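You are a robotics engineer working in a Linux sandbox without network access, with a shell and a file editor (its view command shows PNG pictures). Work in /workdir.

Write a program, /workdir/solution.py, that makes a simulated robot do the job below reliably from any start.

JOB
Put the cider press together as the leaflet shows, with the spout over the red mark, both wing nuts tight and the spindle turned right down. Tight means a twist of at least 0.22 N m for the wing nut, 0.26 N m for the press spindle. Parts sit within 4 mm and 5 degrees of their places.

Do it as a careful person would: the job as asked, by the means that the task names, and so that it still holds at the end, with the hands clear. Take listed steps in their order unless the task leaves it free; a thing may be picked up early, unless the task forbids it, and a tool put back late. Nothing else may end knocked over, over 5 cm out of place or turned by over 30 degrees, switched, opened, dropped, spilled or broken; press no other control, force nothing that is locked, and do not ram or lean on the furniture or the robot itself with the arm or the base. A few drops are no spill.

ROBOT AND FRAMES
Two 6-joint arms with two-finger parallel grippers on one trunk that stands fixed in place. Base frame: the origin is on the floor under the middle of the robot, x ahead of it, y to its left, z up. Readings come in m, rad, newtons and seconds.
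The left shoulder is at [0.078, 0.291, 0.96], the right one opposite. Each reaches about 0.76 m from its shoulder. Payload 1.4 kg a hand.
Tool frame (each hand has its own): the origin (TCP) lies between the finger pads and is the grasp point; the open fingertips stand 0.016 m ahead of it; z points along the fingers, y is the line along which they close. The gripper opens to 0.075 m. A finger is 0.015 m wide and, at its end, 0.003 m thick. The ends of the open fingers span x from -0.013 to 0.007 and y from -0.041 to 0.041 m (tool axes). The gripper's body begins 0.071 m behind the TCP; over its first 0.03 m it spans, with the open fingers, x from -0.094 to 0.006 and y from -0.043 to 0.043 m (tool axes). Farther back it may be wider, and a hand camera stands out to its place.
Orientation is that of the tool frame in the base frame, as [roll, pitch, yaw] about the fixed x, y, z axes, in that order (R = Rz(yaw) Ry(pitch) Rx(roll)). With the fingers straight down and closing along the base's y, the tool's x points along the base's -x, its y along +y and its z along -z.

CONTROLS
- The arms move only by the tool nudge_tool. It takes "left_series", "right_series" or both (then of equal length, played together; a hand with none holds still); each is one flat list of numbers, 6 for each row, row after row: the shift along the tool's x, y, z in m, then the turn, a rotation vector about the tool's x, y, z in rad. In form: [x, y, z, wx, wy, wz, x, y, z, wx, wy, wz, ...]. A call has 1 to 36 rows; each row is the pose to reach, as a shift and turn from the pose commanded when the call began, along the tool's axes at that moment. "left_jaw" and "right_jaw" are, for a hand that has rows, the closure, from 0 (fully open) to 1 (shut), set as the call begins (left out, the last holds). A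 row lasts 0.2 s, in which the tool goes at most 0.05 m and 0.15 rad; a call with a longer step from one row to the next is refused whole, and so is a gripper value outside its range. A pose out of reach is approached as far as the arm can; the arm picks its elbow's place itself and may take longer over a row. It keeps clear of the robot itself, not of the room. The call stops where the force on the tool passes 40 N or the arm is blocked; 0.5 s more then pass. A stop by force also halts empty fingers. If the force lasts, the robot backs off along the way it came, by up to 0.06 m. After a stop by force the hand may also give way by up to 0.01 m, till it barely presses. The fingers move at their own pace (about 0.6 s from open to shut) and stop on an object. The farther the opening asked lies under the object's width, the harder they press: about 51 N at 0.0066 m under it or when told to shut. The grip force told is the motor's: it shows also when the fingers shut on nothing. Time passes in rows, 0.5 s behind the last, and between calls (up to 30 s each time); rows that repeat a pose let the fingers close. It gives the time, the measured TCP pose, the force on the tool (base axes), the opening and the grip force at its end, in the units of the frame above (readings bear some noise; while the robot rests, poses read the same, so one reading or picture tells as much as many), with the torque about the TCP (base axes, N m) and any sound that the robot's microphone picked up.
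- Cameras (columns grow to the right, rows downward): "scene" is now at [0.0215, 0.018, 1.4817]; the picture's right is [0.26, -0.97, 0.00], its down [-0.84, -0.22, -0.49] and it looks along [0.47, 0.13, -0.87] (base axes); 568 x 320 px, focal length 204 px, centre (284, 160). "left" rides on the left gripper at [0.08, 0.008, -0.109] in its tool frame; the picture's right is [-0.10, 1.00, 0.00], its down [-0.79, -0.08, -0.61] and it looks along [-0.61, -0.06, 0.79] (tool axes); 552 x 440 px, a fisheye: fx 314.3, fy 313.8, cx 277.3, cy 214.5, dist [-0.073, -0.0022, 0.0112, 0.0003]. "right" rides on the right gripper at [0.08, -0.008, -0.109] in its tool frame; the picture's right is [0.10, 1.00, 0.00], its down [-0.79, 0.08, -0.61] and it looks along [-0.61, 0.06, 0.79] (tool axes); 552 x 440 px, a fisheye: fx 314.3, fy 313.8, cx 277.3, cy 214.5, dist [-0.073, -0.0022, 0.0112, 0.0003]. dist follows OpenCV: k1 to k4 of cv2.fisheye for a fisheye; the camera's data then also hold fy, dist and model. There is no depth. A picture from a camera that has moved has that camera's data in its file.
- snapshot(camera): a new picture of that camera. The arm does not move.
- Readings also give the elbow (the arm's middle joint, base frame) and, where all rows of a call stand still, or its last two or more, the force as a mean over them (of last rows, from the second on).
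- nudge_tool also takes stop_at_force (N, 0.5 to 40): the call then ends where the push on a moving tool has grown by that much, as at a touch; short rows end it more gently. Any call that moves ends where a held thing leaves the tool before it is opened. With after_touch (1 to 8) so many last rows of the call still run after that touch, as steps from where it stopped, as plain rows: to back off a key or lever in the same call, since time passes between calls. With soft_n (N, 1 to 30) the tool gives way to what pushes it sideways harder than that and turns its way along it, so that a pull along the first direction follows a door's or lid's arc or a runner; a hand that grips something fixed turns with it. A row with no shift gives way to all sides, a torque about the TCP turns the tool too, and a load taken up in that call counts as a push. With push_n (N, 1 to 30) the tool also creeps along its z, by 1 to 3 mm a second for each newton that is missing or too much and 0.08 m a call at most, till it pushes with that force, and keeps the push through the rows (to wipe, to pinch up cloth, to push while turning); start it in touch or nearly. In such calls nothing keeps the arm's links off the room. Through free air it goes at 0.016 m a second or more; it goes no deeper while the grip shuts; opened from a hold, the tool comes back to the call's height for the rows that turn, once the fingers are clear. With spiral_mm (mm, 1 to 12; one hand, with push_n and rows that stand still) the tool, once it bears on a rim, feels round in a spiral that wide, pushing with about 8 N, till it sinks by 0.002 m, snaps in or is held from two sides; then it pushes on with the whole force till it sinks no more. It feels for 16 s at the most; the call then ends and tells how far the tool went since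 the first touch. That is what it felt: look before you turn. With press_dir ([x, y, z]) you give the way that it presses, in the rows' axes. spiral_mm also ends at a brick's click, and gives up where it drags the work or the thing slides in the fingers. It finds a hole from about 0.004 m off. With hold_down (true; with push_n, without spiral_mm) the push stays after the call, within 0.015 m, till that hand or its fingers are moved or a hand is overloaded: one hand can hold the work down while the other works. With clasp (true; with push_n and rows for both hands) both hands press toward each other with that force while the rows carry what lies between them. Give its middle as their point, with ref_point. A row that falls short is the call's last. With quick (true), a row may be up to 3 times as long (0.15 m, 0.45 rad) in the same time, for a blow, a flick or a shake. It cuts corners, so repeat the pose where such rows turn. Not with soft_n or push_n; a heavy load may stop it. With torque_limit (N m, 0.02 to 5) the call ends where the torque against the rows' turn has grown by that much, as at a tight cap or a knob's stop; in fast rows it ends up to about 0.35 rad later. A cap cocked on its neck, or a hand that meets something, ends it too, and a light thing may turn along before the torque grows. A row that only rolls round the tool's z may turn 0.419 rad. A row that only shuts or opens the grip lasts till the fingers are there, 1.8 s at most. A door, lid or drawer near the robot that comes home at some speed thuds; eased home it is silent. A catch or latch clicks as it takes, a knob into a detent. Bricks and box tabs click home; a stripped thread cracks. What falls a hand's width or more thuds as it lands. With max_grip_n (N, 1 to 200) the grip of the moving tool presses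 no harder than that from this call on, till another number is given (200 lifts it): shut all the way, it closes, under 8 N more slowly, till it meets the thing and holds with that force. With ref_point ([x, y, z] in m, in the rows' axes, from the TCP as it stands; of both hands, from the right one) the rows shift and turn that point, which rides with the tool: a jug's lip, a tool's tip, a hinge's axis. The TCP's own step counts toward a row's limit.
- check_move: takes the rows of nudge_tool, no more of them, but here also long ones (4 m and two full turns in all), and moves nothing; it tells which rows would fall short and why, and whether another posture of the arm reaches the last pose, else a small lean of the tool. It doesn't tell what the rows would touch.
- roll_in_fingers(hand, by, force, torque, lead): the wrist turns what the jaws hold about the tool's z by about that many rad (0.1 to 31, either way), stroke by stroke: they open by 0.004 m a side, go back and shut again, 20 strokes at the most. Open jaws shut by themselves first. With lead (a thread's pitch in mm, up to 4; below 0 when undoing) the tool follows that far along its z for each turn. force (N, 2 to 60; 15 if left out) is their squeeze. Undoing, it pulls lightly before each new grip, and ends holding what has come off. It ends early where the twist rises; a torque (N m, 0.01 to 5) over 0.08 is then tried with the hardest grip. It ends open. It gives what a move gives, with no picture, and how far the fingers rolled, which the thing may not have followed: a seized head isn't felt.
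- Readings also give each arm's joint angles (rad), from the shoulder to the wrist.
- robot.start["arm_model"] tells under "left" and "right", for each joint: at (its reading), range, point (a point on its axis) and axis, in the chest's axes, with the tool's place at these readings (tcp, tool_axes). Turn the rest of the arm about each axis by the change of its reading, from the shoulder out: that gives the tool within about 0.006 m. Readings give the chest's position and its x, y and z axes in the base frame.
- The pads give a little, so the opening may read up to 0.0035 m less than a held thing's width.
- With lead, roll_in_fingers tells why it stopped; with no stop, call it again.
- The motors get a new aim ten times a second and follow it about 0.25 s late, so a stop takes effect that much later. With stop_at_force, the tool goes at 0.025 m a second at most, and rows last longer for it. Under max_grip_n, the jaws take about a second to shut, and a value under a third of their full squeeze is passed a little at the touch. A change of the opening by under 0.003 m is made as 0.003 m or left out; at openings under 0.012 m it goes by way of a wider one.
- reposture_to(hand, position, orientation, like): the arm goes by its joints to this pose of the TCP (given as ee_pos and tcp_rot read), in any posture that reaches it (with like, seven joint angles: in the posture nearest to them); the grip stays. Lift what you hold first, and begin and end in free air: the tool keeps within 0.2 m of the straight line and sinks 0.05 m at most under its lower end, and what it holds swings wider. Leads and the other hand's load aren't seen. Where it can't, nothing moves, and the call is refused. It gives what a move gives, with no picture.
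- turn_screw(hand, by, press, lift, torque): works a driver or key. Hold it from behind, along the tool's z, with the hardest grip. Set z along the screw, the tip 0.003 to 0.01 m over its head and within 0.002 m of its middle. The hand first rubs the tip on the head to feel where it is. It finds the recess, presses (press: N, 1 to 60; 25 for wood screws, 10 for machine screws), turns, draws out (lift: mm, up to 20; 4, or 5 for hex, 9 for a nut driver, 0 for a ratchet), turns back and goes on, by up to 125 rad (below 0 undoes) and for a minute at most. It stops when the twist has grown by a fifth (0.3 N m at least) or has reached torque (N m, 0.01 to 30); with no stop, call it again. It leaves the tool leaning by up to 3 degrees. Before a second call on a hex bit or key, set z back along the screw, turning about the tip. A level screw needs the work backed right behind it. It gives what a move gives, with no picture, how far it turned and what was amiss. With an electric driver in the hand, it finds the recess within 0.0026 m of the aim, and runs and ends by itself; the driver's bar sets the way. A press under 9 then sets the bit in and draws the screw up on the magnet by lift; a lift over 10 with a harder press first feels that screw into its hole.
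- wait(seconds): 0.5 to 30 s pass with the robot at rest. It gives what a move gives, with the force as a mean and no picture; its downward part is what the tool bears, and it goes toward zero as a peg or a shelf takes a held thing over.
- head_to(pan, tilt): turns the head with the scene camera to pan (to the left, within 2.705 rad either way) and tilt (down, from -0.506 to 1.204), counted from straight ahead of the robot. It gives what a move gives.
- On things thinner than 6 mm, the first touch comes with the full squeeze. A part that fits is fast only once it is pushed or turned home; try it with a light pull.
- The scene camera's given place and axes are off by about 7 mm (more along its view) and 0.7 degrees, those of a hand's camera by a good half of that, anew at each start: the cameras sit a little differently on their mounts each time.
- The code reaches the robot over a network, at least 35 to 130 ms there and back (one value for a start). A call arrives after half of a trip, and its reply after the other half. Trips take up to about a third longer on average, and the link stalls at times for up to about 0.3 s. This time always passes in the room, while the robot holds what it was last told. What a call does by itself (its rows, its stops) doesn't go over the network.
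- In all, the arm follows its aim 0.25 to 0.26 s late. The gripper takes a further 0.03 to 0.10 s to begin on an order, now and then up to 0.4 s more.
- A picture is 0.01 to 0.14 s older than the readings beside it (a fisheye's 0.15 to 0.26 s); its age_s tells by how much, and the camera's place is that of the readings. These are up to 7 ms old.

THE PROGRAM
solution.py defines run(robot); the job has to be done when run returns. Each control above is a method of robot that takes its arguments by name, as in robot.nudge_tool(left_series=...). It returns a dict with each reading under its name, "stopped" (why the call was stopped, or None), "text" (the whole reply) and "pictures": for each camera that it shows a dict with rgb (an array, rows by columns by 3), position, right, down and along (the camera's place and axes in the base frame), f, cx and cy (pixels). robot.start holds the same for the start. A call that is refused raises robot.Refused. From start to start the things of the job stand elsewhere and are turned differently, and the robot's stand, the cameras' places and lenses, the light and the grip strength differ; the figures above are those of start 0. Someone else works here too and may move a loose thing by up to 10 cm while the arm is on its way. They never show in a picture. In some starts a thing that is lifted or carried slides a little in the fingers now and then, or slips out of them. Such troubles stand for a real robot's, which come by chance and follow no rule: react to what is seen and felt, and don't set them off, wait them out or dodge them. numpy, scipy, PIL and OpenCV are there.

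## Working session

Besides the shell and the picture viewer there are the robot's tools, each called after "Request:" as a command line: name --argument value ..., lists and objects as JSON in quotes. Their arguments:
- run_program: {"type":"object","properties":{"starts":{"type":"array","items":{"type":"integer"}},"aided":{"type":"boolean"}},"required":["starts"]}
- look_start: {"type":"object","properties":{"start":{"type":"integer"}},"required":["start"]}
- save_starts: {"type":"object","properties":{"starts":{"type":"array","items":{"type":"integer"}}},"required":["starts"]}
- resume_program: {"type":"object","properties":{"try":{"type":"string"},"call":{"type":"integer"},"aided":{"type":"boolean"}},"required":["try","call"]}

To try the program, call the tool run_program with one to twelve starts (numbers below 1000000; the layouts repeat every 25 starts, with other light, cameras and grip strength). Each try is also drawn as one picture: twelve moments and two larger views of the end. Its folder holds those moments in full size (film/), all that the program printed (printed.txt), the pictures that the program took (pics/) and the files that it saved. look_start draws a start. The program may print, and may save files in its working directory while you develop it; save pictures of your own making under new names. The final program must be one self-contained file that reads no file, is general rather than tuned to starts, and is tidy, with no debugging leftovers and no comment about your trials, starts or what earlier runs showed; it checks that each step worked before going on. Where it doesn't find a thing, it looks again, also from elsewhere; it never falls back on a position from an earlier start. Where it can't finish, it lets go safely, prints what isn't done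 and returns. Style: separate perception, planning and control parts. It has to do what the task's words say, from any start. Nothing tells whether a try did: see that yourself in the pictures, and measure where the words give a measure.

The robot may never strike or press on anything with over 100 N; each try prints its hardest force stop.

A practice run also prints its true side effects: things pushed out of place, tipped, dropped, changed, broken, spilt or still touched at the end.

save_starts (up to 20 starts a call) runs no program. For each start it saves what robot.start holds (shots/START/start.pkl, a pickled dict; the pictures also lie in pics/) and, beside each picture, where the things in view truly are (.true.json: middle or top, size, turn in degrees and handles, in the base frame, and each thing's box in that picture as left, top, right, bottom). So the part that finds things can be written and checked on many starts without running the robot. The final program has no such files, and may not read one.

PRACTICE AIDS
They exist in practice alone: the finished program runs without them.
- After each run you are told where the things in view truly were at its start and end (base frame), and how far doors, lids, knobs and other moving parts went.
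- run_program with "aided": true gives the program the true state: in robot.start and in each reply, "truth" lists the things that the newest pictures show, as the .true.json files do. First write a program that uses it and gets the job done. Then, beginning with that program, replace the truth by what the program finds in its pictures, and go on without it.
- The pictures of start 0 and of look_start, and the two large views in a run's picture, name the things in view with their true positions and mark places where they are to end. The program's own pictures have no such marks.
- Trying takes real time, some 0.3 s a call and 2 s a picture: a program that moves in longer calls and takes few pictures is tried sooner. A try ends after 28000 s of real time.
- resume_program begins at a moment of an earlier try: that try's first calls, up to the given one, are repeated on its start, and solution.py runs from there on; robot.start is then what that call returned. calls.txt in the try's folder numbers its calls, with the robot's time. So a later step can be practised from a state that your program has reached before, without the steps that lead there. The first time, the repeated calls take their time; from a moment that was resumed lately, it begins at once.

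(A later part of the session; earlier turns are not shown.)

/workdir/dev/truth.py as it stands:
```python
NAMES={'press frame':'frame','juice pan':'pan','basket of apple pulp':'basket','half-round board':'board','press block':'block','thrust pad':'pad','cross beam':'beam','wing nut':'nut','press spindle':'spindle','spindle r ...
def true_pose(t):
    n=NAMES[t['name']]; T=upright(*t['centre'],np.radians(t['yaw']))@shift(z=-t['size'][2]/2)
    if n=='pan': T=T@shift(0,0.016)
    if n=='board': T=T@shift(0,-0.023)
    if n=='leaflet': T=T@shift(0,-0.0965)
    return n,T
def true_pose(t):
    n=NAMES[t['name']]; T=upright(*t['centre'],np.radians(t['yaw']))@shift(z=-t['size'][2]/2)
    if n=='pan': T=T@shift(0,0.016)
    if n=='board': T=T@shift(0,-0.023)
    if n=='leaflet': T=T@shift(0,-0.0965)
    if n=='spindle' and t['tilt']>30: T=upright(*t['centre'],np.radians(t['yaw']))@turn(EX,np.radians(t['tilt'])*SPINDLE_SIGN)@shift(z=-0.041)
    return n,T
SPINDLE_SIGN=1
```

```bash
cd /workdir && cat dev/hooks.py && cat dev/l.sh && cat dev/o.py
```

```text
# ---- dev hooks: logging, overlays, state dumps
import pickle, os, time, traceback
np.set_printoptions(precision=1, suppress=True, linewidth=200)
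exec(open('/workdir/dev/truth.py').read())
LOGF = open('log.txt', 'w', buffering=1)
_print = print
def log(*a): _print(*a, file=LOGF)
def print(*a):
    log('PRINT', *a)
    if not str(a[0]).startswith('Trying'): _print(str(a[0])[:150])
T0 = time.time()
def overlay(pic, items, scale=2):
    im = np.clip(255 * (pic.rgb[:, :, ::-1] / 255.) ** 0.75, 0, 255).astype(np.uint8)
    im = cv2.resize(im, None, fx=scale, fy=scale, interpolation=cv2.INTER_CUBIC)
    for i, (shape, M) in enumerate(items):
        o = Outline(pic, shape, M, items[:i] + items[i + 1:])
        if not len(o): continue
        px, n, off, w = o.match(M, 1.5)
        for p, ww in zip((px + 0.5) * scale - 0.5, w):
            u, v = int(round(p[0])), int(round(p[1]))
            im[max(v - 1, 0):v + 1, max(u - 1, 0):u + 1] = (0, 255, 0) if ww > 0.3 else (255, 0, 255)
    return im
SEEN = {}
class Spy:
    def __init__(s, robot, n=0): s.r = robot; s.start = robot.start; s.Refused = robot.Refused; s.n = n; s.truth = None; s.t = 0; s.verbose = False
    def __getattr__(s, name):
        def call(**k):
            r = getattr(s.r, name)(**k); s.n += 1; s.t = r.get('time', s.t)
            if name == 'snapshot': s.truth = r.get('truth'); s.last = r; SEEN.update({(t['name'], tuple(np.round(t['centre'], 2))): t for t in s.truth or [] if t['name'] in NAMES})
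            side = 'left' if 'left_series' in k or k.get('hand') == 'left' else 'right'
            if name in ('nudge_tool', 'roll_in_fingers'):
                rows = np.array(k.get(side + '_series', [0] * 6)).reshape(-1, 6)
                o = {a.replace(side + '_', ''): (round(b, 2) if isinstance(b, float) else b) for a, b in k.items() if 'series' not in a and a != 'press_dir'}
                extra = [l for l in r['text'].split('\n') if not l.startswith(('left', 'right', 'time', 'chest', 'head'))]
                log(f"#{s.n} {s.t:.0f}s {side[0]} n{len(rows)}", rows[-1, :3] * 1e3, rows[-1, 3:] / DEG, o or '', 'F', np.array(r[side + '_force']).round().astype(int), 'M', r[side + '_moment'], 'w', round(r[side + '_gripper_width'] * 1e3, 1), (r['stopped'] or '')[:60], r.get('sound') or '', [e[:80] for e in extra if not e.startswith('stopped')] or '')
            if s.verbose and name != 'snapshot': log('   TEXT', r['text'][:0], {k: v for k, v in r.items() if not k.startswith(('left_', 'right_', 'chest', 'head', 'time', 'text', 'pictures', 'truth')) and v})
            return r
        return call
os.makedirs('ov', exist_ok=True); os.makedirs('state', exist_ok=True)
SPY = None
def dump_world(W): return dict(faults={s: a.faults for s, a in W.arms.items()}, mounts=W.mounts, joints=W.joints, openings=W.openings, head=W.head_fault, cov=W.covariance.astype(np.float64), bodies=[{k: v for k, v in vars(b).items() if k != 'shape'} for b in W.bodies])
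def load_world(W, d):
    for s, a in W.arms.items(): a.faults = d['faults'][s]
    W.mounts, W.joints, W.openings, W.head_fault, W.covariance = d['mounts'], d['joints'], d['openings'], d['head'], np.pad(d['cov'], (0, len(W.covariance) - len(d['cov'])))
    for b, v in zip(W.bodies, d['bodies']): vars(b).update(v)
_observe = World.observe
def observe(W, name, picture, doubted=(), only=None):
    if only: return _observe(W, name, picture, doubted, only)
    only = doubted
    before = {b: W.place_of(b) for b in W.known()}; t = time.process_time()
    pickle.dump((dump_world(W), name, [W.bodies.index(b) for b in only or []]), open(f'state/{SPY.n:03d}.pkl', 'wb'))
    _observe(W, name, picture, only)
    log(f'  see#{SPY.n}', ' '.join(f"{b.kind[:3]}{'*' * bool(b.hand)}{b.support:.2f}" + (f"({gap(before[b], W.place_of(b))[0] * 1e3:.1f}mm,{gap(before[b], W.place_of(b))[1] / DEG:.1f})" if b.hand or gap(before[b], W.place_of(b))[0] > 0.001 else '') for b in W.known() if b.support is not None), f'{time.process_time() - t:.1f}s')
    cv2.imwrite(f'ov/{SPY.n:03d}.jpg', overlay(picture, [(b.shape, M) for b, (M, _) in W.expected(name, picture).items()])[:700], [cv2.IMWRITE_JPEG_QUALITY, 88])
World.observe = observe
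def truth_report(W, kinds):
    tr = SPY.truth or []
    for t in tr:
        if NAMES.get(t['name']) in kinds and t['tilt'] < 30:
            n, T = true_pose(t); b = min(W.all(n), key=lambda b: gap(W.place_of(b), T)[0]); F = [true_pose(u)[1] for u in tr if u['name'] == 'press frame'] or [W['frame'].pose]
            log('  TRUE', n, 'in frame', (inv(F[0]) @ T)[:3, 3] * 1e3, round(yaw_of(inv(F[0]) @ T) / DEG), 'tilt', t['tilt'], 'est', (inv(W['frame'].pose) @ W.place_of(b))[:3, 3] * 1e3, round(yaw_of(inv(W['frame'].pose) @ W.place_of(b)) / DEG))
def save(A, tag):
    pickle.dump((dump_world(A.world), {s: {k: v.usable if k == 'field' else v for k, v in vars(h).items() if k in ('aim', 'reading', 'nominal_mount', 'opening', 'force', 'moment', 'field')} for s, h in A.hands.items()}, A.world.ground, SPY.n, getattr(A, 'extra', None)), open(f'state/{tag}.pkl', 'wb'))
    log('== saved', tag, 'call', SPY.n)
def restore(robot, path):
    global SPY
    w, hands, table, n, extra = pickle.load(open(path, 'rb'))
    SPY = Spy(robot, n); SPY.start = pickle.load(open('/workdir/shots/0/start.pkl', 'rb'))
    A = Assembly(SPY); load_world(A.world, w); A.world.ground = table; A.extra = extra
    for s, h in A.hands.items():
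        h.field.usable = hands[s].pop('field', h.field.usable); vars(h).update(hands[s])
    return A
def begin(robot):
    global SPY
    SPY = Spy(robot)
    return Assembly(SPY)
def rel(A, b):
    T = inv(A.world['frame'].pose) @ A.world.place_of(b); return f"{(T[:3, 3] * 1e3).round(1)} yaw {yaw_of(T) / DEG:.0f} tilt {tilt_of(T) / DEG:.1f}"
def true_rel(A, b):
    tr = [true_pose(t) for t in SPY.truth or [] if t['name'] in NAMES]; F = [T for n, T in tr if n == 'frame'] or [A.world['frame'].pose]
    mine = [T for n, T in tr if n == b.kind]
    if not mine or b.pose is None: return ''
    T = inv(F[0]) @ min(mine, key=lambda T: gap(T, A.world.place_of(b))[0]); return f"TRUE {(T[:3, 3] * 1e3).round().astype(int)} yaw {yaw_of(T) / DEG:.0f} tilt {tilt_of(T) / DEG:.0f}"
def traced(cls, name, show):
    f = getattr(cls, name)
    def g(s, *a, **k):
        t = time.process_time()
        try: r = f(s, *a, **k)
        except Trouble as e: log(f'!! {name}: {e}'); raise
        text = show(s, r, *a)
        if text: log(f'> {name}', text, f'({time.process_time() - t:.0f}s)' if cls is not Assembly and time.process_time() - t > 1.5 else '')
        return r
    setattr(cls, name, g)
def gtext(side, g, T=np.eye(4)): return f'{side[0]} w{g.width * 1e3:.0f} lean {180 - tilt_of(T @ g.pose) / DEG:.0f}'
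traced(Planner, 'transfer', lambda s, r, b, *a: b.kind + ' ' + (gtext(r.side, r.grasp, b.pose) + f' final {r.final}' if r else 'NONE'))
traced(Planner, 'stroke', lambda s, r, b, *a: gtext(r[0], r[1]) + f' run {r[2] / DEG:.0f}')
traced(Route, 'find', lambda s, r: '')
traced(Assembly, 'line_up', lambda s, r, h, b, *a: rel(s, b))
traced(Assembly, 'enters', lambda s, r, h, b, *a: f'{r} ' + rel(s, b))
traced(Assembly, 'let_go', lambda s, r, h, b, *a: f'{b.kind} ' + rel(s, b) + ' ' + true_rel(s, b))
traced(Assembly, 'see_screw', lambda s, r, h, b, *a: rel(s, b) + ' ' + true_rel(s, b))
traced(Assembly, 'twist', lambda s, r, h, b, *a: f'{r[0] / DEG:.0f} of {a[0] / DEG:.0f} limit {a[2]} firm {r[1]}')
traced(Assembly, 'fit', lambda s, r, b: (save(s, f'fit{s.world.bodies.index(b)}'), f'{b.kind} done at {SPY.t:.0f}s real {time.time() - T0:.0f} cpu {time.process_time():.0f}')[1])
def codes(W): return ''.join('.' if b.pose is None else b.kind[0].upper() if b.sure else b.kind[0] for b in W.bodies[:-1])
traced(Finder, 'search', lambda s, r, n, p: f'#{SPY.n} {n} {codes(s.world)} {(p.pose[:3, 3] * 100).round().astype(int)}')
traced(Assembly, 'survey', lambda s, r, *a: (save(s, f'survey{SPY.n}'), f'done at {SPY.t:.0f}s real {time.time() - T0:.0f} cpu {time.process_time():.0f}')[1])
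#!/bin/bash
# l.sh run_dir [grep -v pattern]: condensed log
grep -v "^#\|see#\|^  File\|^    \|^== saved\|^$${2:+\|$2}" /workdir/runs/$1/log.txt | sed 's/  */ /g; s/\[ /[/g; s/ \]/]/g' | cut -c1-130
"""o.py SCALE COLS run:n[,n..][@x0,y0,x1,y1] ..."""
import sys,cv2,glob,numpy as np
sc=float(sys.argv[1]); cols=int(sys.argv[2]); ims=[]
for a in sys.argv[3:]:
    run,rest=a.split(':'); ns,_,crop=rest.partition('@'); r,s=run.split('_')
    for n in ns.split(','):
        im=cv2.imread(f'/workdir/runs/{int(r):03d}_start{s}/ov/{int(n):03d}.jpg')
        if crop: x0,y0,x1,y1=map(int,crop.split(',')); im=im[y0:y1,x0:x1]
        im=cv2.resize(im,None,fx=sc,fy=sc,interpolation=cv2.INTER_AREA if sc<1 else cv2.INTER_CUBIC)
        cv2.putText(im,n,(5,20),0,0.7,(0,255,255),2); ims.append(im)
h=max(i.shape[0] for i in ims); w=max(i.shape[1] for i in ims)
out=np.zeros((h*((len(ims)+cols-1)//cols),w*cols,3),np.uint8)
for k,i in enumerate(ims): out[k//cols*h:k//cols*h+i.shape[0],k%cols*w:k%cols*w+i.shape[1]]=i
cv2.imwrite('/workdir/view/a.png',out)
```

```bash
cd /workdir && cat src/20_perception.py
```

```text
# ======================================================================== perception

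WORKPLACE = np.array([(0.14, -0.45), (0.9, 0.66)])      # the corners of the area in which things are looked for
CELL = 0.002


def grid(area, step, z):
    x, y = np.mgrid[area[0, 0]:area[1, 0]:step, area[0, 1]:area[1, 1]:step]
    return np.stack([x, y, np.full_like(x, z)], -1)


class Picture:
    """A camera's picture, with the strength of its edges in each direction."""

    def __init__(self, data):
        self.rgb = np.ascontiguousarray(data["rgb"])
        self.focal = np.array([data["f"], data.get("fy", data["f"])], float)
        self.centre = np.array([data["cx"], data["cy"]], float)
        self.dist = np.asarray(data["dist"], float) if data.get("model") == "fisheye" else None
        axes = np.array([data["right"], data["down"], data["along"]], float).T
        self.given = pose(Rotation.from_matrix(axes).as_matrix(), data["position"])
        image = cv2.GaussianBlur(self.rgb.astype(np.float32), (0, 0), 0.6)
        level = cv2.GaussianBlur(image.mean(2), (0, 0), 6) + 25
        gx, gy = (cv2.Scharr(image, cv2.CV_32F, *d) / (32 * level[..., None]) for d in ((1, 0), (0, 1)))
        self.sharp = np.dstack([(gx * gx).mean(2), (gx * gy).mean(2), (gy * gy).mean(2)])
        self.soft = 2 * cv2.GaussianBlur(self.sharp, (0, 0), 1.5)
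        self.pose, self.maps = self.given, {}
        self.usable = np.zeros(level.shape, bool)
        self.usable[3:-3, 3:-3] = True
        if self.dist is not None:
            v, u = np.indices(level.shape)
            self.usable &= np.hypot(u - self.centre[0], v - self.centre[1]) < 0.93 * self.focal[0]

    def project(self, X):
        """Pixels of points given in the camera's axes."""
        if self.dist is None:
            return X[..., :2] / np.maximum(X[..., 2:], 1e-3) * self.focal + self.centre
        r = np.hypot(X[..., 0], X[..., 1]) + 1e-9
        angle = np.minimum(np.arctan2(r, X[..., 2]), 1.6)
        a2, k = angle * angle, self.dist
        scale = angle * (1 + a2 * (k[0] + a2 * (k[1] + a2 * (k[2] + a2 * k[3])))) / r
        return X[..., :2] * scale[..., None] * self.focal + self.centre

    def rays(self, pixels):
        xy = (np.asarray(pixels, float) - self.centre) / self.focal
        if self.dist is not None:
            xy = cv2.fisheye.undistortPoints(xy.reshape(-1, 1, 2), np.eye(3), self.dist).reshape(xy.shape)
        return unit(np.concatenate([xy, np.ones_like(xy[..., :1])], -1))

    def leave_out(self, shape, eye_pose, grow):
        """Bars the pixels that a shape covers; eye_pose is the camera's pose in the shape's axes."""
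        height, width = self.usable.shape
        v, u = np.mgrid[0:height:2, 0:width:2] + 0.5
        far = apply(eye_pose, self.rays(np.stack([u, v], -1).reshape(-1, 2)))
        covered = shape.hides(eye_pose[:3, 3], far, grow).reshape(u.shape)
        self.usable &= ~covered.repeat(2, 0).repeat(2, 1)[:height, :width]

    def shows(self, pixels):
        u, v = np.rint(pixels[..., 0]).astype(int), np.rint(pixels[..., 1]).astype(int)
        return self.usable[np.clip(v, 0, self.usable.shape[0] - 1), np.clip(u, 0, self.usable.shape[1] - 1)]

    def strength(self, pixels, normal, soft=False):
        """Contrast across the given directions, less that along them."""
        J = cv2.remap(self.soft if soft else self.sharp, pixels.astype(np.float32), None, cv2.INTER_LINEAR)
        nx, ny = normal[..., 0].astype(np.float32), normal[..., 1].astype(np.float32)
        across = np.maximum(J[..., 0] * nx * nx + 2 * J[..., 1] * nx * ny + J[..., 2] * ny * ny, 0)
        return np.maximum(np.sqrt(across) - 0.7 * np.sqrt(np.maximum(J[..., 0] + J[..., 2] - across, 0)), 0)

    def normals(self, X, tangent):
        pixels = self.project(X)
        along = unit(self.project(X + 1e-4 * tangent) - pixels)
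        return pixels, np.stack([-along[..., 1], along[..., 0]], -1)

    def locate(self, X):
        """Pixels of points given in the base frame."""
        return self.project(apply(inv(self.pose), X))

    def tints(self, pixels):
        """The logarithms of red over blue and of red over green."""
        rgb = cv2.remap(self.rgb, pixels.reshape(1, -1, 2).astype(np.float32), None, cv2.INTER_LINEAR) + 4.0
        return np.log(rgb[0, :, :1] / rgb[0, :, :0:-1]).reshape(pixels.shape)

    def painted(self, kind, poses):
        """For each pose, the share of a part's least matching colour that the picture bears out, by the table's grey."""
        table = self.locate(grid(WORKPLACE, 0.02, TABLE))
        grey = np.percentile(self.tints(table[self.shows(table)]), 35, 0) if self.shows(table).sum() > 20 else 0
        shares = []
        for colour, points in PAINT[kind]:
            pixels = self.locate(apply(poses, points))
            warm, red = np.moveaxis(self.tints(pixels) - grey, -1, 0)
            fits = dict(red=red > 0.4, wood=(warm > 0.22) & (red < 0.5), grey=warm < 0.3)[colour]
            shares.append(np.where(self.shows(pixels), fits, 0.5).mean(1))
        return np.min(shares, 0)

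    def covers(self, area):
        """The corners of that part of an area which the picture shows from near enough; None if there is none."""
        X = grid(area, 0.01, TABLE)
        X = X[self.shows(self.locate(X)) & (norm(X - self.pose[:3, 3]) < (0.65 if self.dist is not None else 2))]
        return np.array([X[:, :2].min(0), X[:, :2].max(0)]) if len(X) > 10 else None

    def edge_maps(self, area, height, cell):
        """How clearly, from 0 to 255, the picture shows a level edge at that height: a map for each of eight directions."""
        key = area.tobytes(), height, cell
        if key not in self.maps:
            pixels = self.locate(grid(area, CELL, height)).astype(np.float32)
            dx, dy = np.gradient(pixels, axis=(0, 1))
            shown, self.maps[key] = self.shows(pixels), []
            for angle in np.arange(8, dtype=np.float32) * np.pi / 8:
                along = np.cos(angle) * dx + np.sin(angle) * dy
                strength = self.strength(pixels, along[..., ::-1] * np.float32([-1, 1]) / (cv2.magnitude(*cv2.split(along))[..., None] + 1e-9))
                clear = np.where(shown, 255 * strength ** 2 / (strength ** 2 + 0.025 ** 2), 50).astype(np.uint8)
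                clear = cv2.blur(cv2.dilate(clear, np.ones((cell // 2 * 2 + 1,) * 2)), (2 * cell - 1,) * 2)
                self.maps[key].append(clear[::cell, ::cell].astype(np.uint16))
        return self.maps[key]


class Outline:
    """The edges of a shape that a picture should show when the shape has about the pose M in the camera's axes."""

    def __init__(self, picture, shape, M, others=()):
        self.picture, self.shape = picture, shape
        eye = inv(M)[:3, 3]
        X, tangent = shape.edges(eye)
        seen = picture.shows(picture.project(apply(M, X)))
        X, tangent = X[seen], tangent[seen]
        seen = ~shape.hides(eye, X)
        for other, N in others:
            a, b = apply(M, shape.middle), apply(N, other.middle)
            if norm(unit(a) - unit(b)) < 1.2 * (shape.radius / norm(a) + other.radius / norm(b)):
                seen &= ~other.hides(inv(N)[:3, 3], apply(inv(N) @ M, X), -0.0002)
        self.X, self.tangent = X[seen], tangent[seen]

    def __len__(self):
        return len(self.X)

    def match(self, M, reach):
        """For each sample: its pixel and normal, the offset of the likeliest edge within reach, and its weight."""
        pixels, normal = self.picture.normals(apply(M, self.X), self.tangent @ M[:3, :3].T)
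        steps = np.arange(-reach - 0.5, reach + 0.51, 0.5)
        profile = self.picture.strength(pixels[:, None] + steps[:, None] * normal[:, None], normal[:, None])
        inner = profile[:, 1:-1]
        clear = ((inner > profile[:, :-2]) & (inner >= profile[:, 2:])) * inner ** 2 / (inner ** 2 + 0.02 ** 2)
        k = (clear * inner ** 0.25 * np.exp(-0.5 * (steps[1:-1] / (0.6 * reach)) ** 2)).argmax(1)
        i = np.arange(len(k))
        a, b, c = profile[i, k], profile[i, k + 1], profile[i, k + 2]
        offset = steps[k + 1] + 0.25 * (a - c) / np.minimum(a - 2 * b + c, -1e-9)
        return pixels, normal, np.where(clear[i, k] > 0, offset, 0), clear[i, k]

    def support(self, M):
        """The share of the outline that lies on edges of the picture."""
        if len(self) < 8:
            return 0.0
        _, _, offset, weight = self.match(M, 1.5)
        return float((weight * np.exp(-0.5 * (offset / 0.7) ** 2)).mean())

    def normal_equations(self, M, reach):
        """Information matrix and vector for a twist of the shape in its own axes."""
        pixels, normal, offset, weight = self.match(M, reach)
        nudged = self.picture.project(apply(M, self.X[None] + 1e-5 * np.eye(3)[:, None]))
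        slope = ((nudged - pixels) * normal).sum(-1).T / 1e-5
        J = np.hstack([slope, np.cross(self.X, slope)])
        weight = weight / (1 + (offset / (0.4 * reach)) ** 2) ** 2 / 1.2 ** 2
        H, g = J.T @ (J * weight[:, None]), J.T @ (weight * offset)
        view = apply(M, self.shape.middle) @ M[:3, :3]
        bias = np.diag([(0.0006 * norm(view)) ** 2] * 3 + [(0.0008 * norm(view) / self.shape.radius) ** 2] * 3)
        bias[:3, :3] += np.outer(view, view) * (0.0008 * norm(view) / self.shape.radius) ** 2
        about = adjoint(pose(p=self.shape.middle))
        damping = np.linalg.inv(np.eye(6) + H @ about @ bias @ about.T)
        return damping @ H, damping @ g

    def refine(self, M, covariance, reaches=(4, 3, 2, 1.5)):
        """The pose near M that fits the picture best, moving only as the covariance allows."""
        root, moved = matrix_root(covariance), np.zeros(6)
        for reach in reaches if len(self) >= 8 else ():
            H, g = self.normal_equations(M @ from_twist(root @ moved), reach)
            moved += np.linalg.solve(np.eye(6) + root.T @ H @ root, root.T @ g - moved)
        return M @ from_twist(root @ moved)


def search_twists(picture, X, tangent, M, covariance, keep=4, draws=3000):
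    """Tries random twists of edge samples that have the pose M; returns the few that meet the most edges."""
    thin = max(1, len(X) // 120)
    X, tangent = X[::thin], tangent[::thin]
    _, normal = picture.normals(apply(M, X), tangent @ M[:3, :3].T)
    rng, root = np.random.default_rng(0), matrix_root(covariance)

    def score(draws, soft):
        pixels = picture.project(apply(M @ from_twist(draws @ root.T), X))
        strength = picture.strength(pixels, normal[None], soft) * picture.shows(pixels)
        return (strength / (strength + 0.03)).mean(1) - 0.003 * (draws ** 2).sum(1)

    tried = 1.2 * rng.standard_normal((draws, 6)) * np.minimum(np.arange(draws) / 100, 1)[:, None]
    best = tried[np.argsort(-score(tried, True))[:3 * keep]]
    for scale, soft in ((0.25, True), (0.1, False)):
        near = best[:, None] + scale * rng.standard_normal((80, 6)) * (np.arange(80) > 0)[:, None]
        scores = score(near.reshape(-1, 6), soft).reshape(len(best), -1)
        best = near[np.arange(len(best)), scores.argmax(1)][np.argsort(-scores.max(1))]
    return best[:keep] @ root.T


def sweep(picture, shape, lie, area, count=150):
    """Lays the upper edges of a shape over every place and yaw in an area. Returns the best poses and their scores."""
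    cell, above = int(shape.radius / CELL / 35) + 1, apply(inv(lie), 10 * EZ)
    X, tangent = shape.edges(above)
    X, tangent, seen = apply(lie, X), tangent @ lie[:3, :3].T, ~shape.hides(above, X)
    X, tangent = (v[seen & (np.abs(tangent[:, 2]) < 0.5)] for v in (X, tangent))
    few = np.unique((X / max(shape.radius / 10, CELL)).round(), axis=0, return_index=True)[1][:250]
    X, heading, step, margin = X[few], np.arctan2(tangent[few, 1], tangent[few, 0]), cell * CELL, 36
    area = area + margin * step * np.array([[-1], [1]])
    maps = [picture.edge_maps(area, TABLE + 2 * CELL * round(z / (2 * CELL)), cell) for z in X[:, 2]]
    rows, columns = np.array(maps[0][0].shape) - 2 * margin
    best, yaws = np.zeros((2, rows, columns), np.uint16)
    for yaw in range(0, 360, 5):
        cells = (apply(turn(EZ, yaw * DEG), X)[:, :2] / step).round().astype(int) + margin
        total = np.zeros_like(best)
        for (i, j), level, direction in zip(cells, maps, ((heading / DEG + yaw) / 22.5).round().astype(int) % 8):
            total += level[direction][i:i + rows, j:j + columns]
        yaws[total > best], best = yaw, np.maximum(total, best)
    peaks = np.argwhere(best >= cv2.dilate(best, np.ones((7, 7))))
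    peaks = tuple(peaks[np.argsort(-1.0 * best[tuple(peaks.T)])[:count]].T)
    x, y = area[0][:, None] + (np.array(peaks) + margin) * step
    return upright(x, y, TABLE, yaws[peaks] * DEG) @ lie, best[peaks] / 255 / len(X)


def pixel_spread(picture, X, M, covariance):
    """How far, in pixels, the points may lie from where they are expected."""
    X = X[::max(1, len(X) // 20)]
    moved = picture.project(apply(M @ from_twist(matrix_root(covariance).T), X)) - picture.project(apply(M, X))
    return float(np.sqrt((moved ** 2).sum((0, 2)).mean()))


def find_mount(side, nominal, pictures):
    """Where the hand's camera truly sits on the gripper, from pictures of the open fingers."""
    M = inv(nominal)
    shape = finger_outline(side, nominal[:3, 3])
    outlines = [Outline(picture, shape, M) for picture in pictures]
    view = nominal[:3, 2]
    loose = np.diag([0.003 ** 2] * 3 + [0.0] * 3)
    loose[:3, :3] += 0.005 ** 2 * np.outer(view, view)
    fits = []
    for outline in outlines:
        for twist in search_twists(outline.picture, outline.X, outline.tangent, M, loose, keep=3):
            fits.append(outline.refine(M @ from_twist(twist), loose))
    M = max(fits, key=lambda fit: sum(outline.support(fit) for outline in outlines))
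    for reach in (2, 1.5, 1.5):
        H, g = map(sum, zip(*(outline.normal_equations(M, reach) for outline in outlines)))
        M = M @ pose(p=np.linalg.solve(H[:3, :3] + np.eye(3), g[:3]))
    return inv(M)


class Body:
    """A thing on the table or in a hand. While a hand holds it, its pose is given in that tool's axes."""

    def __init__(self, kind, block):
        self.kind, self.shape, self.block = kind, SHAPES[kind], block
        self.pose, self.hand, self.width = None, None, None     # the width is the one between the fingers
        self.support = None         # how well the last picture bore the pose out; None if it didn't show the thing
        self.fitted = kind == "frame"   # whether it is part of the press by now
        self.sure, self.misses = False, 0   # whether it has been found from two places, and how often that failed


def resting(lateral, yaw, height=0.0001, tilt=0.001):
    """The spread of the pose of a thing that stands on something."""
    return np.array([lateral, lateral, height, tilt, tilt, yaw])


class World:
    """One Kalman filter over the faults of the arms and of the head camera, and the poses of all things."""

    KINDS = ("frame", "leaflet", "pan", "basket", "beam", "rest", "board", "board", "block", "spindle", "pad", "nut", "nut",
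< truncated lines 273-297 >
...ain(self.joints[side])[-1]

    def load(self, side):
        return next((body for body in self.bodies if body.hand == side), None)

    def table(self):
        """The part of the table that is surely there, as half planes: what lies between the things on it."""
        points = np.vstack([self.ground] + [apply(body.pose, body.shape.bulk)[:, :2] for body in self.known()
                                            if not body.hand and body.kind != "platform"])
        hull = ConvexHull(points)
        self.ground = points[hull.vertices]
        return hull.equations

    def place_of(self, body):
        return self.tool(body.hand) @ body.pose if body.hand else body.pose

    def put(self, body, T, spread, base=None):
        """Forgets what was known of the body's pose and starts again from this one, which may hang on another body's."""
        body.pose, body.hand = T, None
        self.covariance[body.block] = self.covariance[:, body.block] = 0
        if base:
            A = adjoint(inv(T) @ base.pose)
            self.covariance[body.block] = A @ self.covariance[base.block]
            self.covariance[:, body.block] = self.covariance[:, base.block] @ A.T
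        self.loosen(body, spread)

    def loosen(self, body, spread, axes=np.eye(4)):
        A = adjoint(axes)
        self.covariance[body.block, body.block] += A @ np.diag(np.square(spread)) @ A.T

    def take(self, body, side, grasp):
        """The fingers have shut on the body, and so have centred and squared it between them."""
        miss = to_twist(inv(self.tool(side)) @ body.pose @ grasp.pose) * [1, 0, 1, 0, 1, 0]
        self.put(body, from_twist(miss) @ inv(grasp.pose), [0.0003] * 3 + [0.008] * 3)
        body.hand, body.width, body.fitted = side, grasp.width, False
        self.slide(body, 0.001, 0.03)

    def slide(self, body, distance, angle):
        """Allows for a held body's sliding along the pads. A thin wall can also cock between them."""
        cocking = angle if body.kind in VESSELS else 0.1 * angle
        self.loosen(body, [distance, 0.1 * distance, distance, cocking, angle, cocking], inv(body.pose) @ shift(z=0.008))

    def shake(self, body, spread):
        """Allows for a shift of the body; the parts of the press shift together."""
        slope = np.zeros((len(self.covariance), 6))
        for other in self.known():
            if other is body or (other.fitted and body.fitted):
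                slope[other.block] = adjoint(inv(other.pose) @ body.pose)
        self.covariance += slope @ np.diag(np.square(spread)) @ slope.T

    def arm_moved(self, side, q, opening):
        """Takes new readings. Joints that have turned may have taken up their slack the other way."""
        if side in self.joints:
            kept = np.exp(-np.abs(q - self.joints[side]) / 0.02)
            slack = np.arange(len(self.covariance))[self.blocks[side]][Kinematics.SLACK]
            self.arms[side].faults[Kinematics.SLACK] *= kept
            self.covariance[slack] *= kept[:, None]
            self.covariance[:, slack] *= kept
            self.covariance[slack, slack] += (1 - kept ** 2) * Kinematics.FAULT_SPREAD[Kinematics.SLACK] ** 2
        self.joints[side], self.openings[side] = q, opening

    def camera(self, name, picture):
        """The camera's pose, and how its twist depends on the filter's state."""
        slope = np.zeros((6, len(self.covariance)))
        if name == "scene":
            slope[:, self.blocks[name]] = np.eye(6)
            return picture.given @ self.head_fault, slope
        arm = self.arms[name]
        trials = arm.faults + 1e-6 * np.eye(len(arm.faults) + 1, len(arm.faults), -1)
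        poses = arm.true_chain(self.joints[name], trials)[-1] @ self.mounts[name]
        slope[:, self.blocks[name]] = to_twist(inv(poses[0]) @ poses[1:]).T / 1e-6
        return poses[0], slope

    def expected(self, name, picture):
        """For each known body: its pose in the camera's axes, and how its twist depends on the filter's state."""
        C, camera_slope = self.camera(name, picture)
        result = {}
        for body in self.known():
            M = inv(self.mounts[name]) @ body.pose if body.hand == name else inv(C) @ self.place_of(body)
            slope = -adjoint(inv(M)) @ camera_slope * (body.hand != name)
            slope[:, body.block] += np.eye(6)
            result[body] = M, slope
        return result

    def _correct(self, step):
        for side, arm in self.arms.items():
            arm.faults = arm.faults + step[self.blocks[side]]
        self.head_fault = self.head_fault @ from_twist(step[self.blocks["scene"]])
        for body in self.known():
            body.pose = body.pose @ from_twist(step[body.block])

    def _outline(self, picture, body, M, expected):
        others = [(other.shape, N) for other, (N, _) in expected.items() if other is not body]
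        return Outline(picture, body.shape, M, others)

    def _best_fit(self, picture, body, expected):
        """The body's best pose in the picture within what the filter allows, with its outline and support."""
        M, slope = expected[body]
        covariance = slope @ self.covariance @ slope.T
        outline = self._outline(picture, body, M, expected)
        if len(outline) < 20:
            return M, outline, None
        spread = pixel_spread(picture, outline.X, M, covariance)
        twists = [np.zeros(6)]
        if spread > 1.2:
            draws = int(np.clip(150 * spread ** 2, 500, 12000))
            twists += list(search_twists(picture, outline.X, outline.tangent, M, covariance, draws=draws))
        fits = [outline.refine(M @ from_twist(twist), covariance, (3, 2, 1.5)) for twist in twists]
        M = max(fits, key=outline.support)
        if spread > 3:
            outline = self._outline(picture, body, M, expected)
        M = outline.refine(M, covariance, (2, 1.5, 1.5))
        return M, outline, outline.support(M)

    def try_fit(self, name, picture, body):
        """The outline and the support of the body's best pose in the picture; nothing is learnt from it."""
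        _, outline, support = self._best_fit(picture, body, self.expected(name, picture))
        return outline, support or 0.0

    def calibrated(self, name, picture):
        """Whether it is known well enough where the camera looks."""
        slope = self.camera(name, picture)[1][3:]
        return np.trace(slope @ self.covariance @ slope.T) < 0.025 ** 2

    def snapshot(self):
        return (self.covariance.copy(), self.head_fault, [arm.faults for arm in self.arms.values()],
                [body.pose for body in self.bodies])

    def return_to(self, snapshot):
        self.covariance, self.head_fault, faults, poses = snapshot
        for arm, arm_faults in zip(self.arms.values(), faults):
            arm.faults = arm_faults
        for body, T in zip(self.bodies, poses):
            body.pose = T

    def doubt(self, name, picture, body, spread=None):
        """Allows for a larger shift of the body, or for one of this spread, if the picture fits clearly better so."""
        expected, kept = self.expected(name, picture), self.covariance.copy()
        near = self._best_fit(picture, body, expected)[2]
        if spread is not None:
            self.loosen(body, spread, pose(p=body.shape.middle))
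        elif body.hand:
            self.slide(body, 0.004, 0.12)
        else:
            self.shake(body, resting(0.005, 0.002 / body.shape.radius + 0.02))
        wide = self._best_fit(picture, body, expected)[2]
        lead = dict(pad=0.15, spindle=0.15, nut=0.1).get(body.kind, 0.02) if body.hand else 0.07
        if near is None or wide is None or wide < max(near + lead, self.AGREES):
            self.covariance = kept

    def choose(self, name, picture, body, poses, spread, base=None):
        """Starts the body anew from whichever of the poses the picture bears out best; the first has the benefit of doubt."""
        supports = []
        for T in poses:
            self.put(body, T, spread, base)
            supports.append(self.try_fit(name, picture, body)[1] + 0.04 * (not supports))
        self.put(body, poses[np.argmax(supports)], spread, base)

    def observe(self, name, picture, doubted=(), only=None):
        """Fits the known things to a picture one by one, best known and largest first, and learns from each fit."""
        for body in doubted:
            self.doubt(name, picture, body)
        expected = self.expected(name, picture)

        def rank(body):
            M, slope = expected[body]
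            own = np.sqrt(np.trace(self.covariance[body.block, body.block][:3, :3]))
            return (own + 0.003) * norm(apply(M, body.shape.middle)) / body.shape.radius + (body.kind == "leaflet")

        for body in only or sorted(expected, key=rank):
            body.support = None
            M, slope = expected[body]
            small = body.shape.radius < 0.03 * norm(apply(M, body.shape.middle))
            if small or body.hand not in (None, name) or (body.kind == "platform" and name != "scene"):
                continue
            fit, outline, body.support = self._best_fit(picture, body, expected)
            if body.support is None or body.support < self.AGREES:
                continue
            H, g = outline.normal_equations(fit, 1.5)
            spread = self.covariance @ slope.T
            gain = spread @ np.linalg.inv(np.eye(6) + H @ slope @ spread)
            self._correct(gain @ (g + H @ to_twist(inv(M) @ fit)))
            self.covariance -= gain @ H @ spread.T
            self.covariance = (self.covariance + self.covariance.T) / 2
            expected = self.expected(name, picture)
        picture.pose = self.camera(name, picture)[0]


class Finder:
    """Finds the things whose places aren't known."""

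    def __init__(self, world):
        self.world = world
        self.riders = {}        # the fitted parts of a frame that is being looked for, with their poses on it

    def forget(self, body):
        if body.kind == "frame" and body.pose is not None:
            self.riders = {other: inv(body.pose) @ other.pose for other in self.world.known() if other.fitted}
            for other in self.riders:
                other.pose = None
        body.pose, body.sure, body.misses, body.fitted = None, False, 0, body.kind == "frame"

    def guess(self, body, T):
        """Starts the body from a rough pose. What is tipped may have rolled, and the spindle may stand in its rest."""
        tipped = tilt_of(T) > 0.1
        spread = resting(0.002 + 0.015 * body.shape.radius, min(0.15, 0.008 / body.shape.radius), 0.0003, 0.002)
        self.world.put(body, T, np.zeros(6))
        self.world.loosen(body, spread, inv(T) @ pose(p=apply(T, body.shape.middle)))
        self.world.loosen(body, [0, 0, 0.004 * (body.kind == "spindle" and not tipped), 0.02 * tipped, 0, 0.15 * tipped])
        for other, ride in self.riders.items() if body.kind == "frame" else ():
            if other is not body:
                self.world.put(other, T @ ride, resting(0.001, 0.03), body)

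    def view(self, picture, body, poses):
        """For each pose: whether the picture would show the body well, clear of the known things, and their overlap."""
        X, eye = apply(poses, body.shape.bulk).reshape(-1, 3), picture.pose[:3, 3]
        hidden, inside, overlap = np.zeros((3, len(X)), bool)
        for other in self.world.known():
            if other is not body and not (other.fitted and body.fitted):
                local, e = (apply(inv(self.world.place_of(other)), v) for v in (X, eye))
                hidden |= other.shape.hides(e, local)
                inside |= other.shape.distance(local) < -0.002 - 0.02 * ((body.kind, other.kind) == ("spindle", "rest"))
                overlap |= other.shape.hides(e, 2 * local - e, 0.004) & (other.kind != "rest")
        shown, hidden, inside, overlap = (v.reshape(len(poses), len(body.shape.bulk)).mean(1) for v in (
            picture.shows(picture.locate(X)), hidden, inside, overlap))
        size = picture.focal[0] * body.shape.radius / norm(poses[:, :3, 3] - eye)
        return (shown > 0.8) & (hidden < 0.4) & (inside < 0.1) & (size > 13.5), overlap

    def detect(self, name, picture, body, area):
        """Starts the body from the pose in which the picture shows it clearly, if there is one in the area."""
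        poses, scores = map(np.concatenate, zip(*(sweep(picture, body.shape, lie, area) for lie in lies_of(body.kind))))
        turns = dict(frame=2, pan=4).get(body.kind, 1)
        poses = (poses[np.argsort(-scores), None] @ turn(EZ, np.arange(turns) * 2 * np.pi / turns)).reshape(-1, 4, 4)
        poses = poses[picture.painted(body.kind, poses) > 0.45]
        good, overlap = self.view(picture, body, poses)
        best, most = None, 0
        for i in sorted(np.flatnonzero(good), key=lambda i: overlap[i] > 0.5)[:8]:
            self.guess(body, poses[i])
            outline, support = self.world.try_fit(name, picture, body)
            merit = support - 0.25 * overlap[i] * (body.shape.radius < 0.06)
            if merit > CLEARLY[body.kind] and (merit - 0.3) * np.sqrt(len(outline)) > most:
                best, most = poses[i], (merit - 0.3) * np.sqrt(len(outline))
        self.forget(body)
        if best is not None:
            self.guess(body, best)
            self.world.observe(name, picture, only=[body])
        return best is not None

    def confirm(self, name, picture, body):
        """Finds the body afresh. If it is where it was seen before, it is sure; if it stays unseen, it is given up."""
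        world, middle = self.world, apply(body.pose, body.shape.middle)
        before, kept, misses = body.pose, world.snapshot(), body.misses + picture.shows(picture.locate(middle))
        area = picture.covers(middle[:2] + np.array([[-0.03], [0.03]]))
        if area is not None and self.view(picture, body, before[None])[0][0]:
            self.forget(body)
            found = self.detect(name, picture, body, area)
            if found and body.shape.apart(inv(before) @ body.pose) > 0.01:
                return
            world.return_to(kept)
            body.sure, misses = found, misses + 2
        body.misses = misses
        if misses > 4 and not body.sure:
            self.forget(body)

    def search(self, name, picture):
        """Learns from the known things in a picture, checks the unsure ones, and looks for the missing ones."""
        world = self.world
        world.observe(name, picture)
        area = picture.covers(WORKPLACE)
        for body in world.bodies if area is not None and world.calibrated(name, picture) else ():
            if body.pose is not None and not body.sure and name != "scene":
                self.confirm(name, picture, body)
            if body.pose is None and not body.sure:
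                body.sure = self.detect(name, picture, body, area) and body.kind == "leaflet"
```

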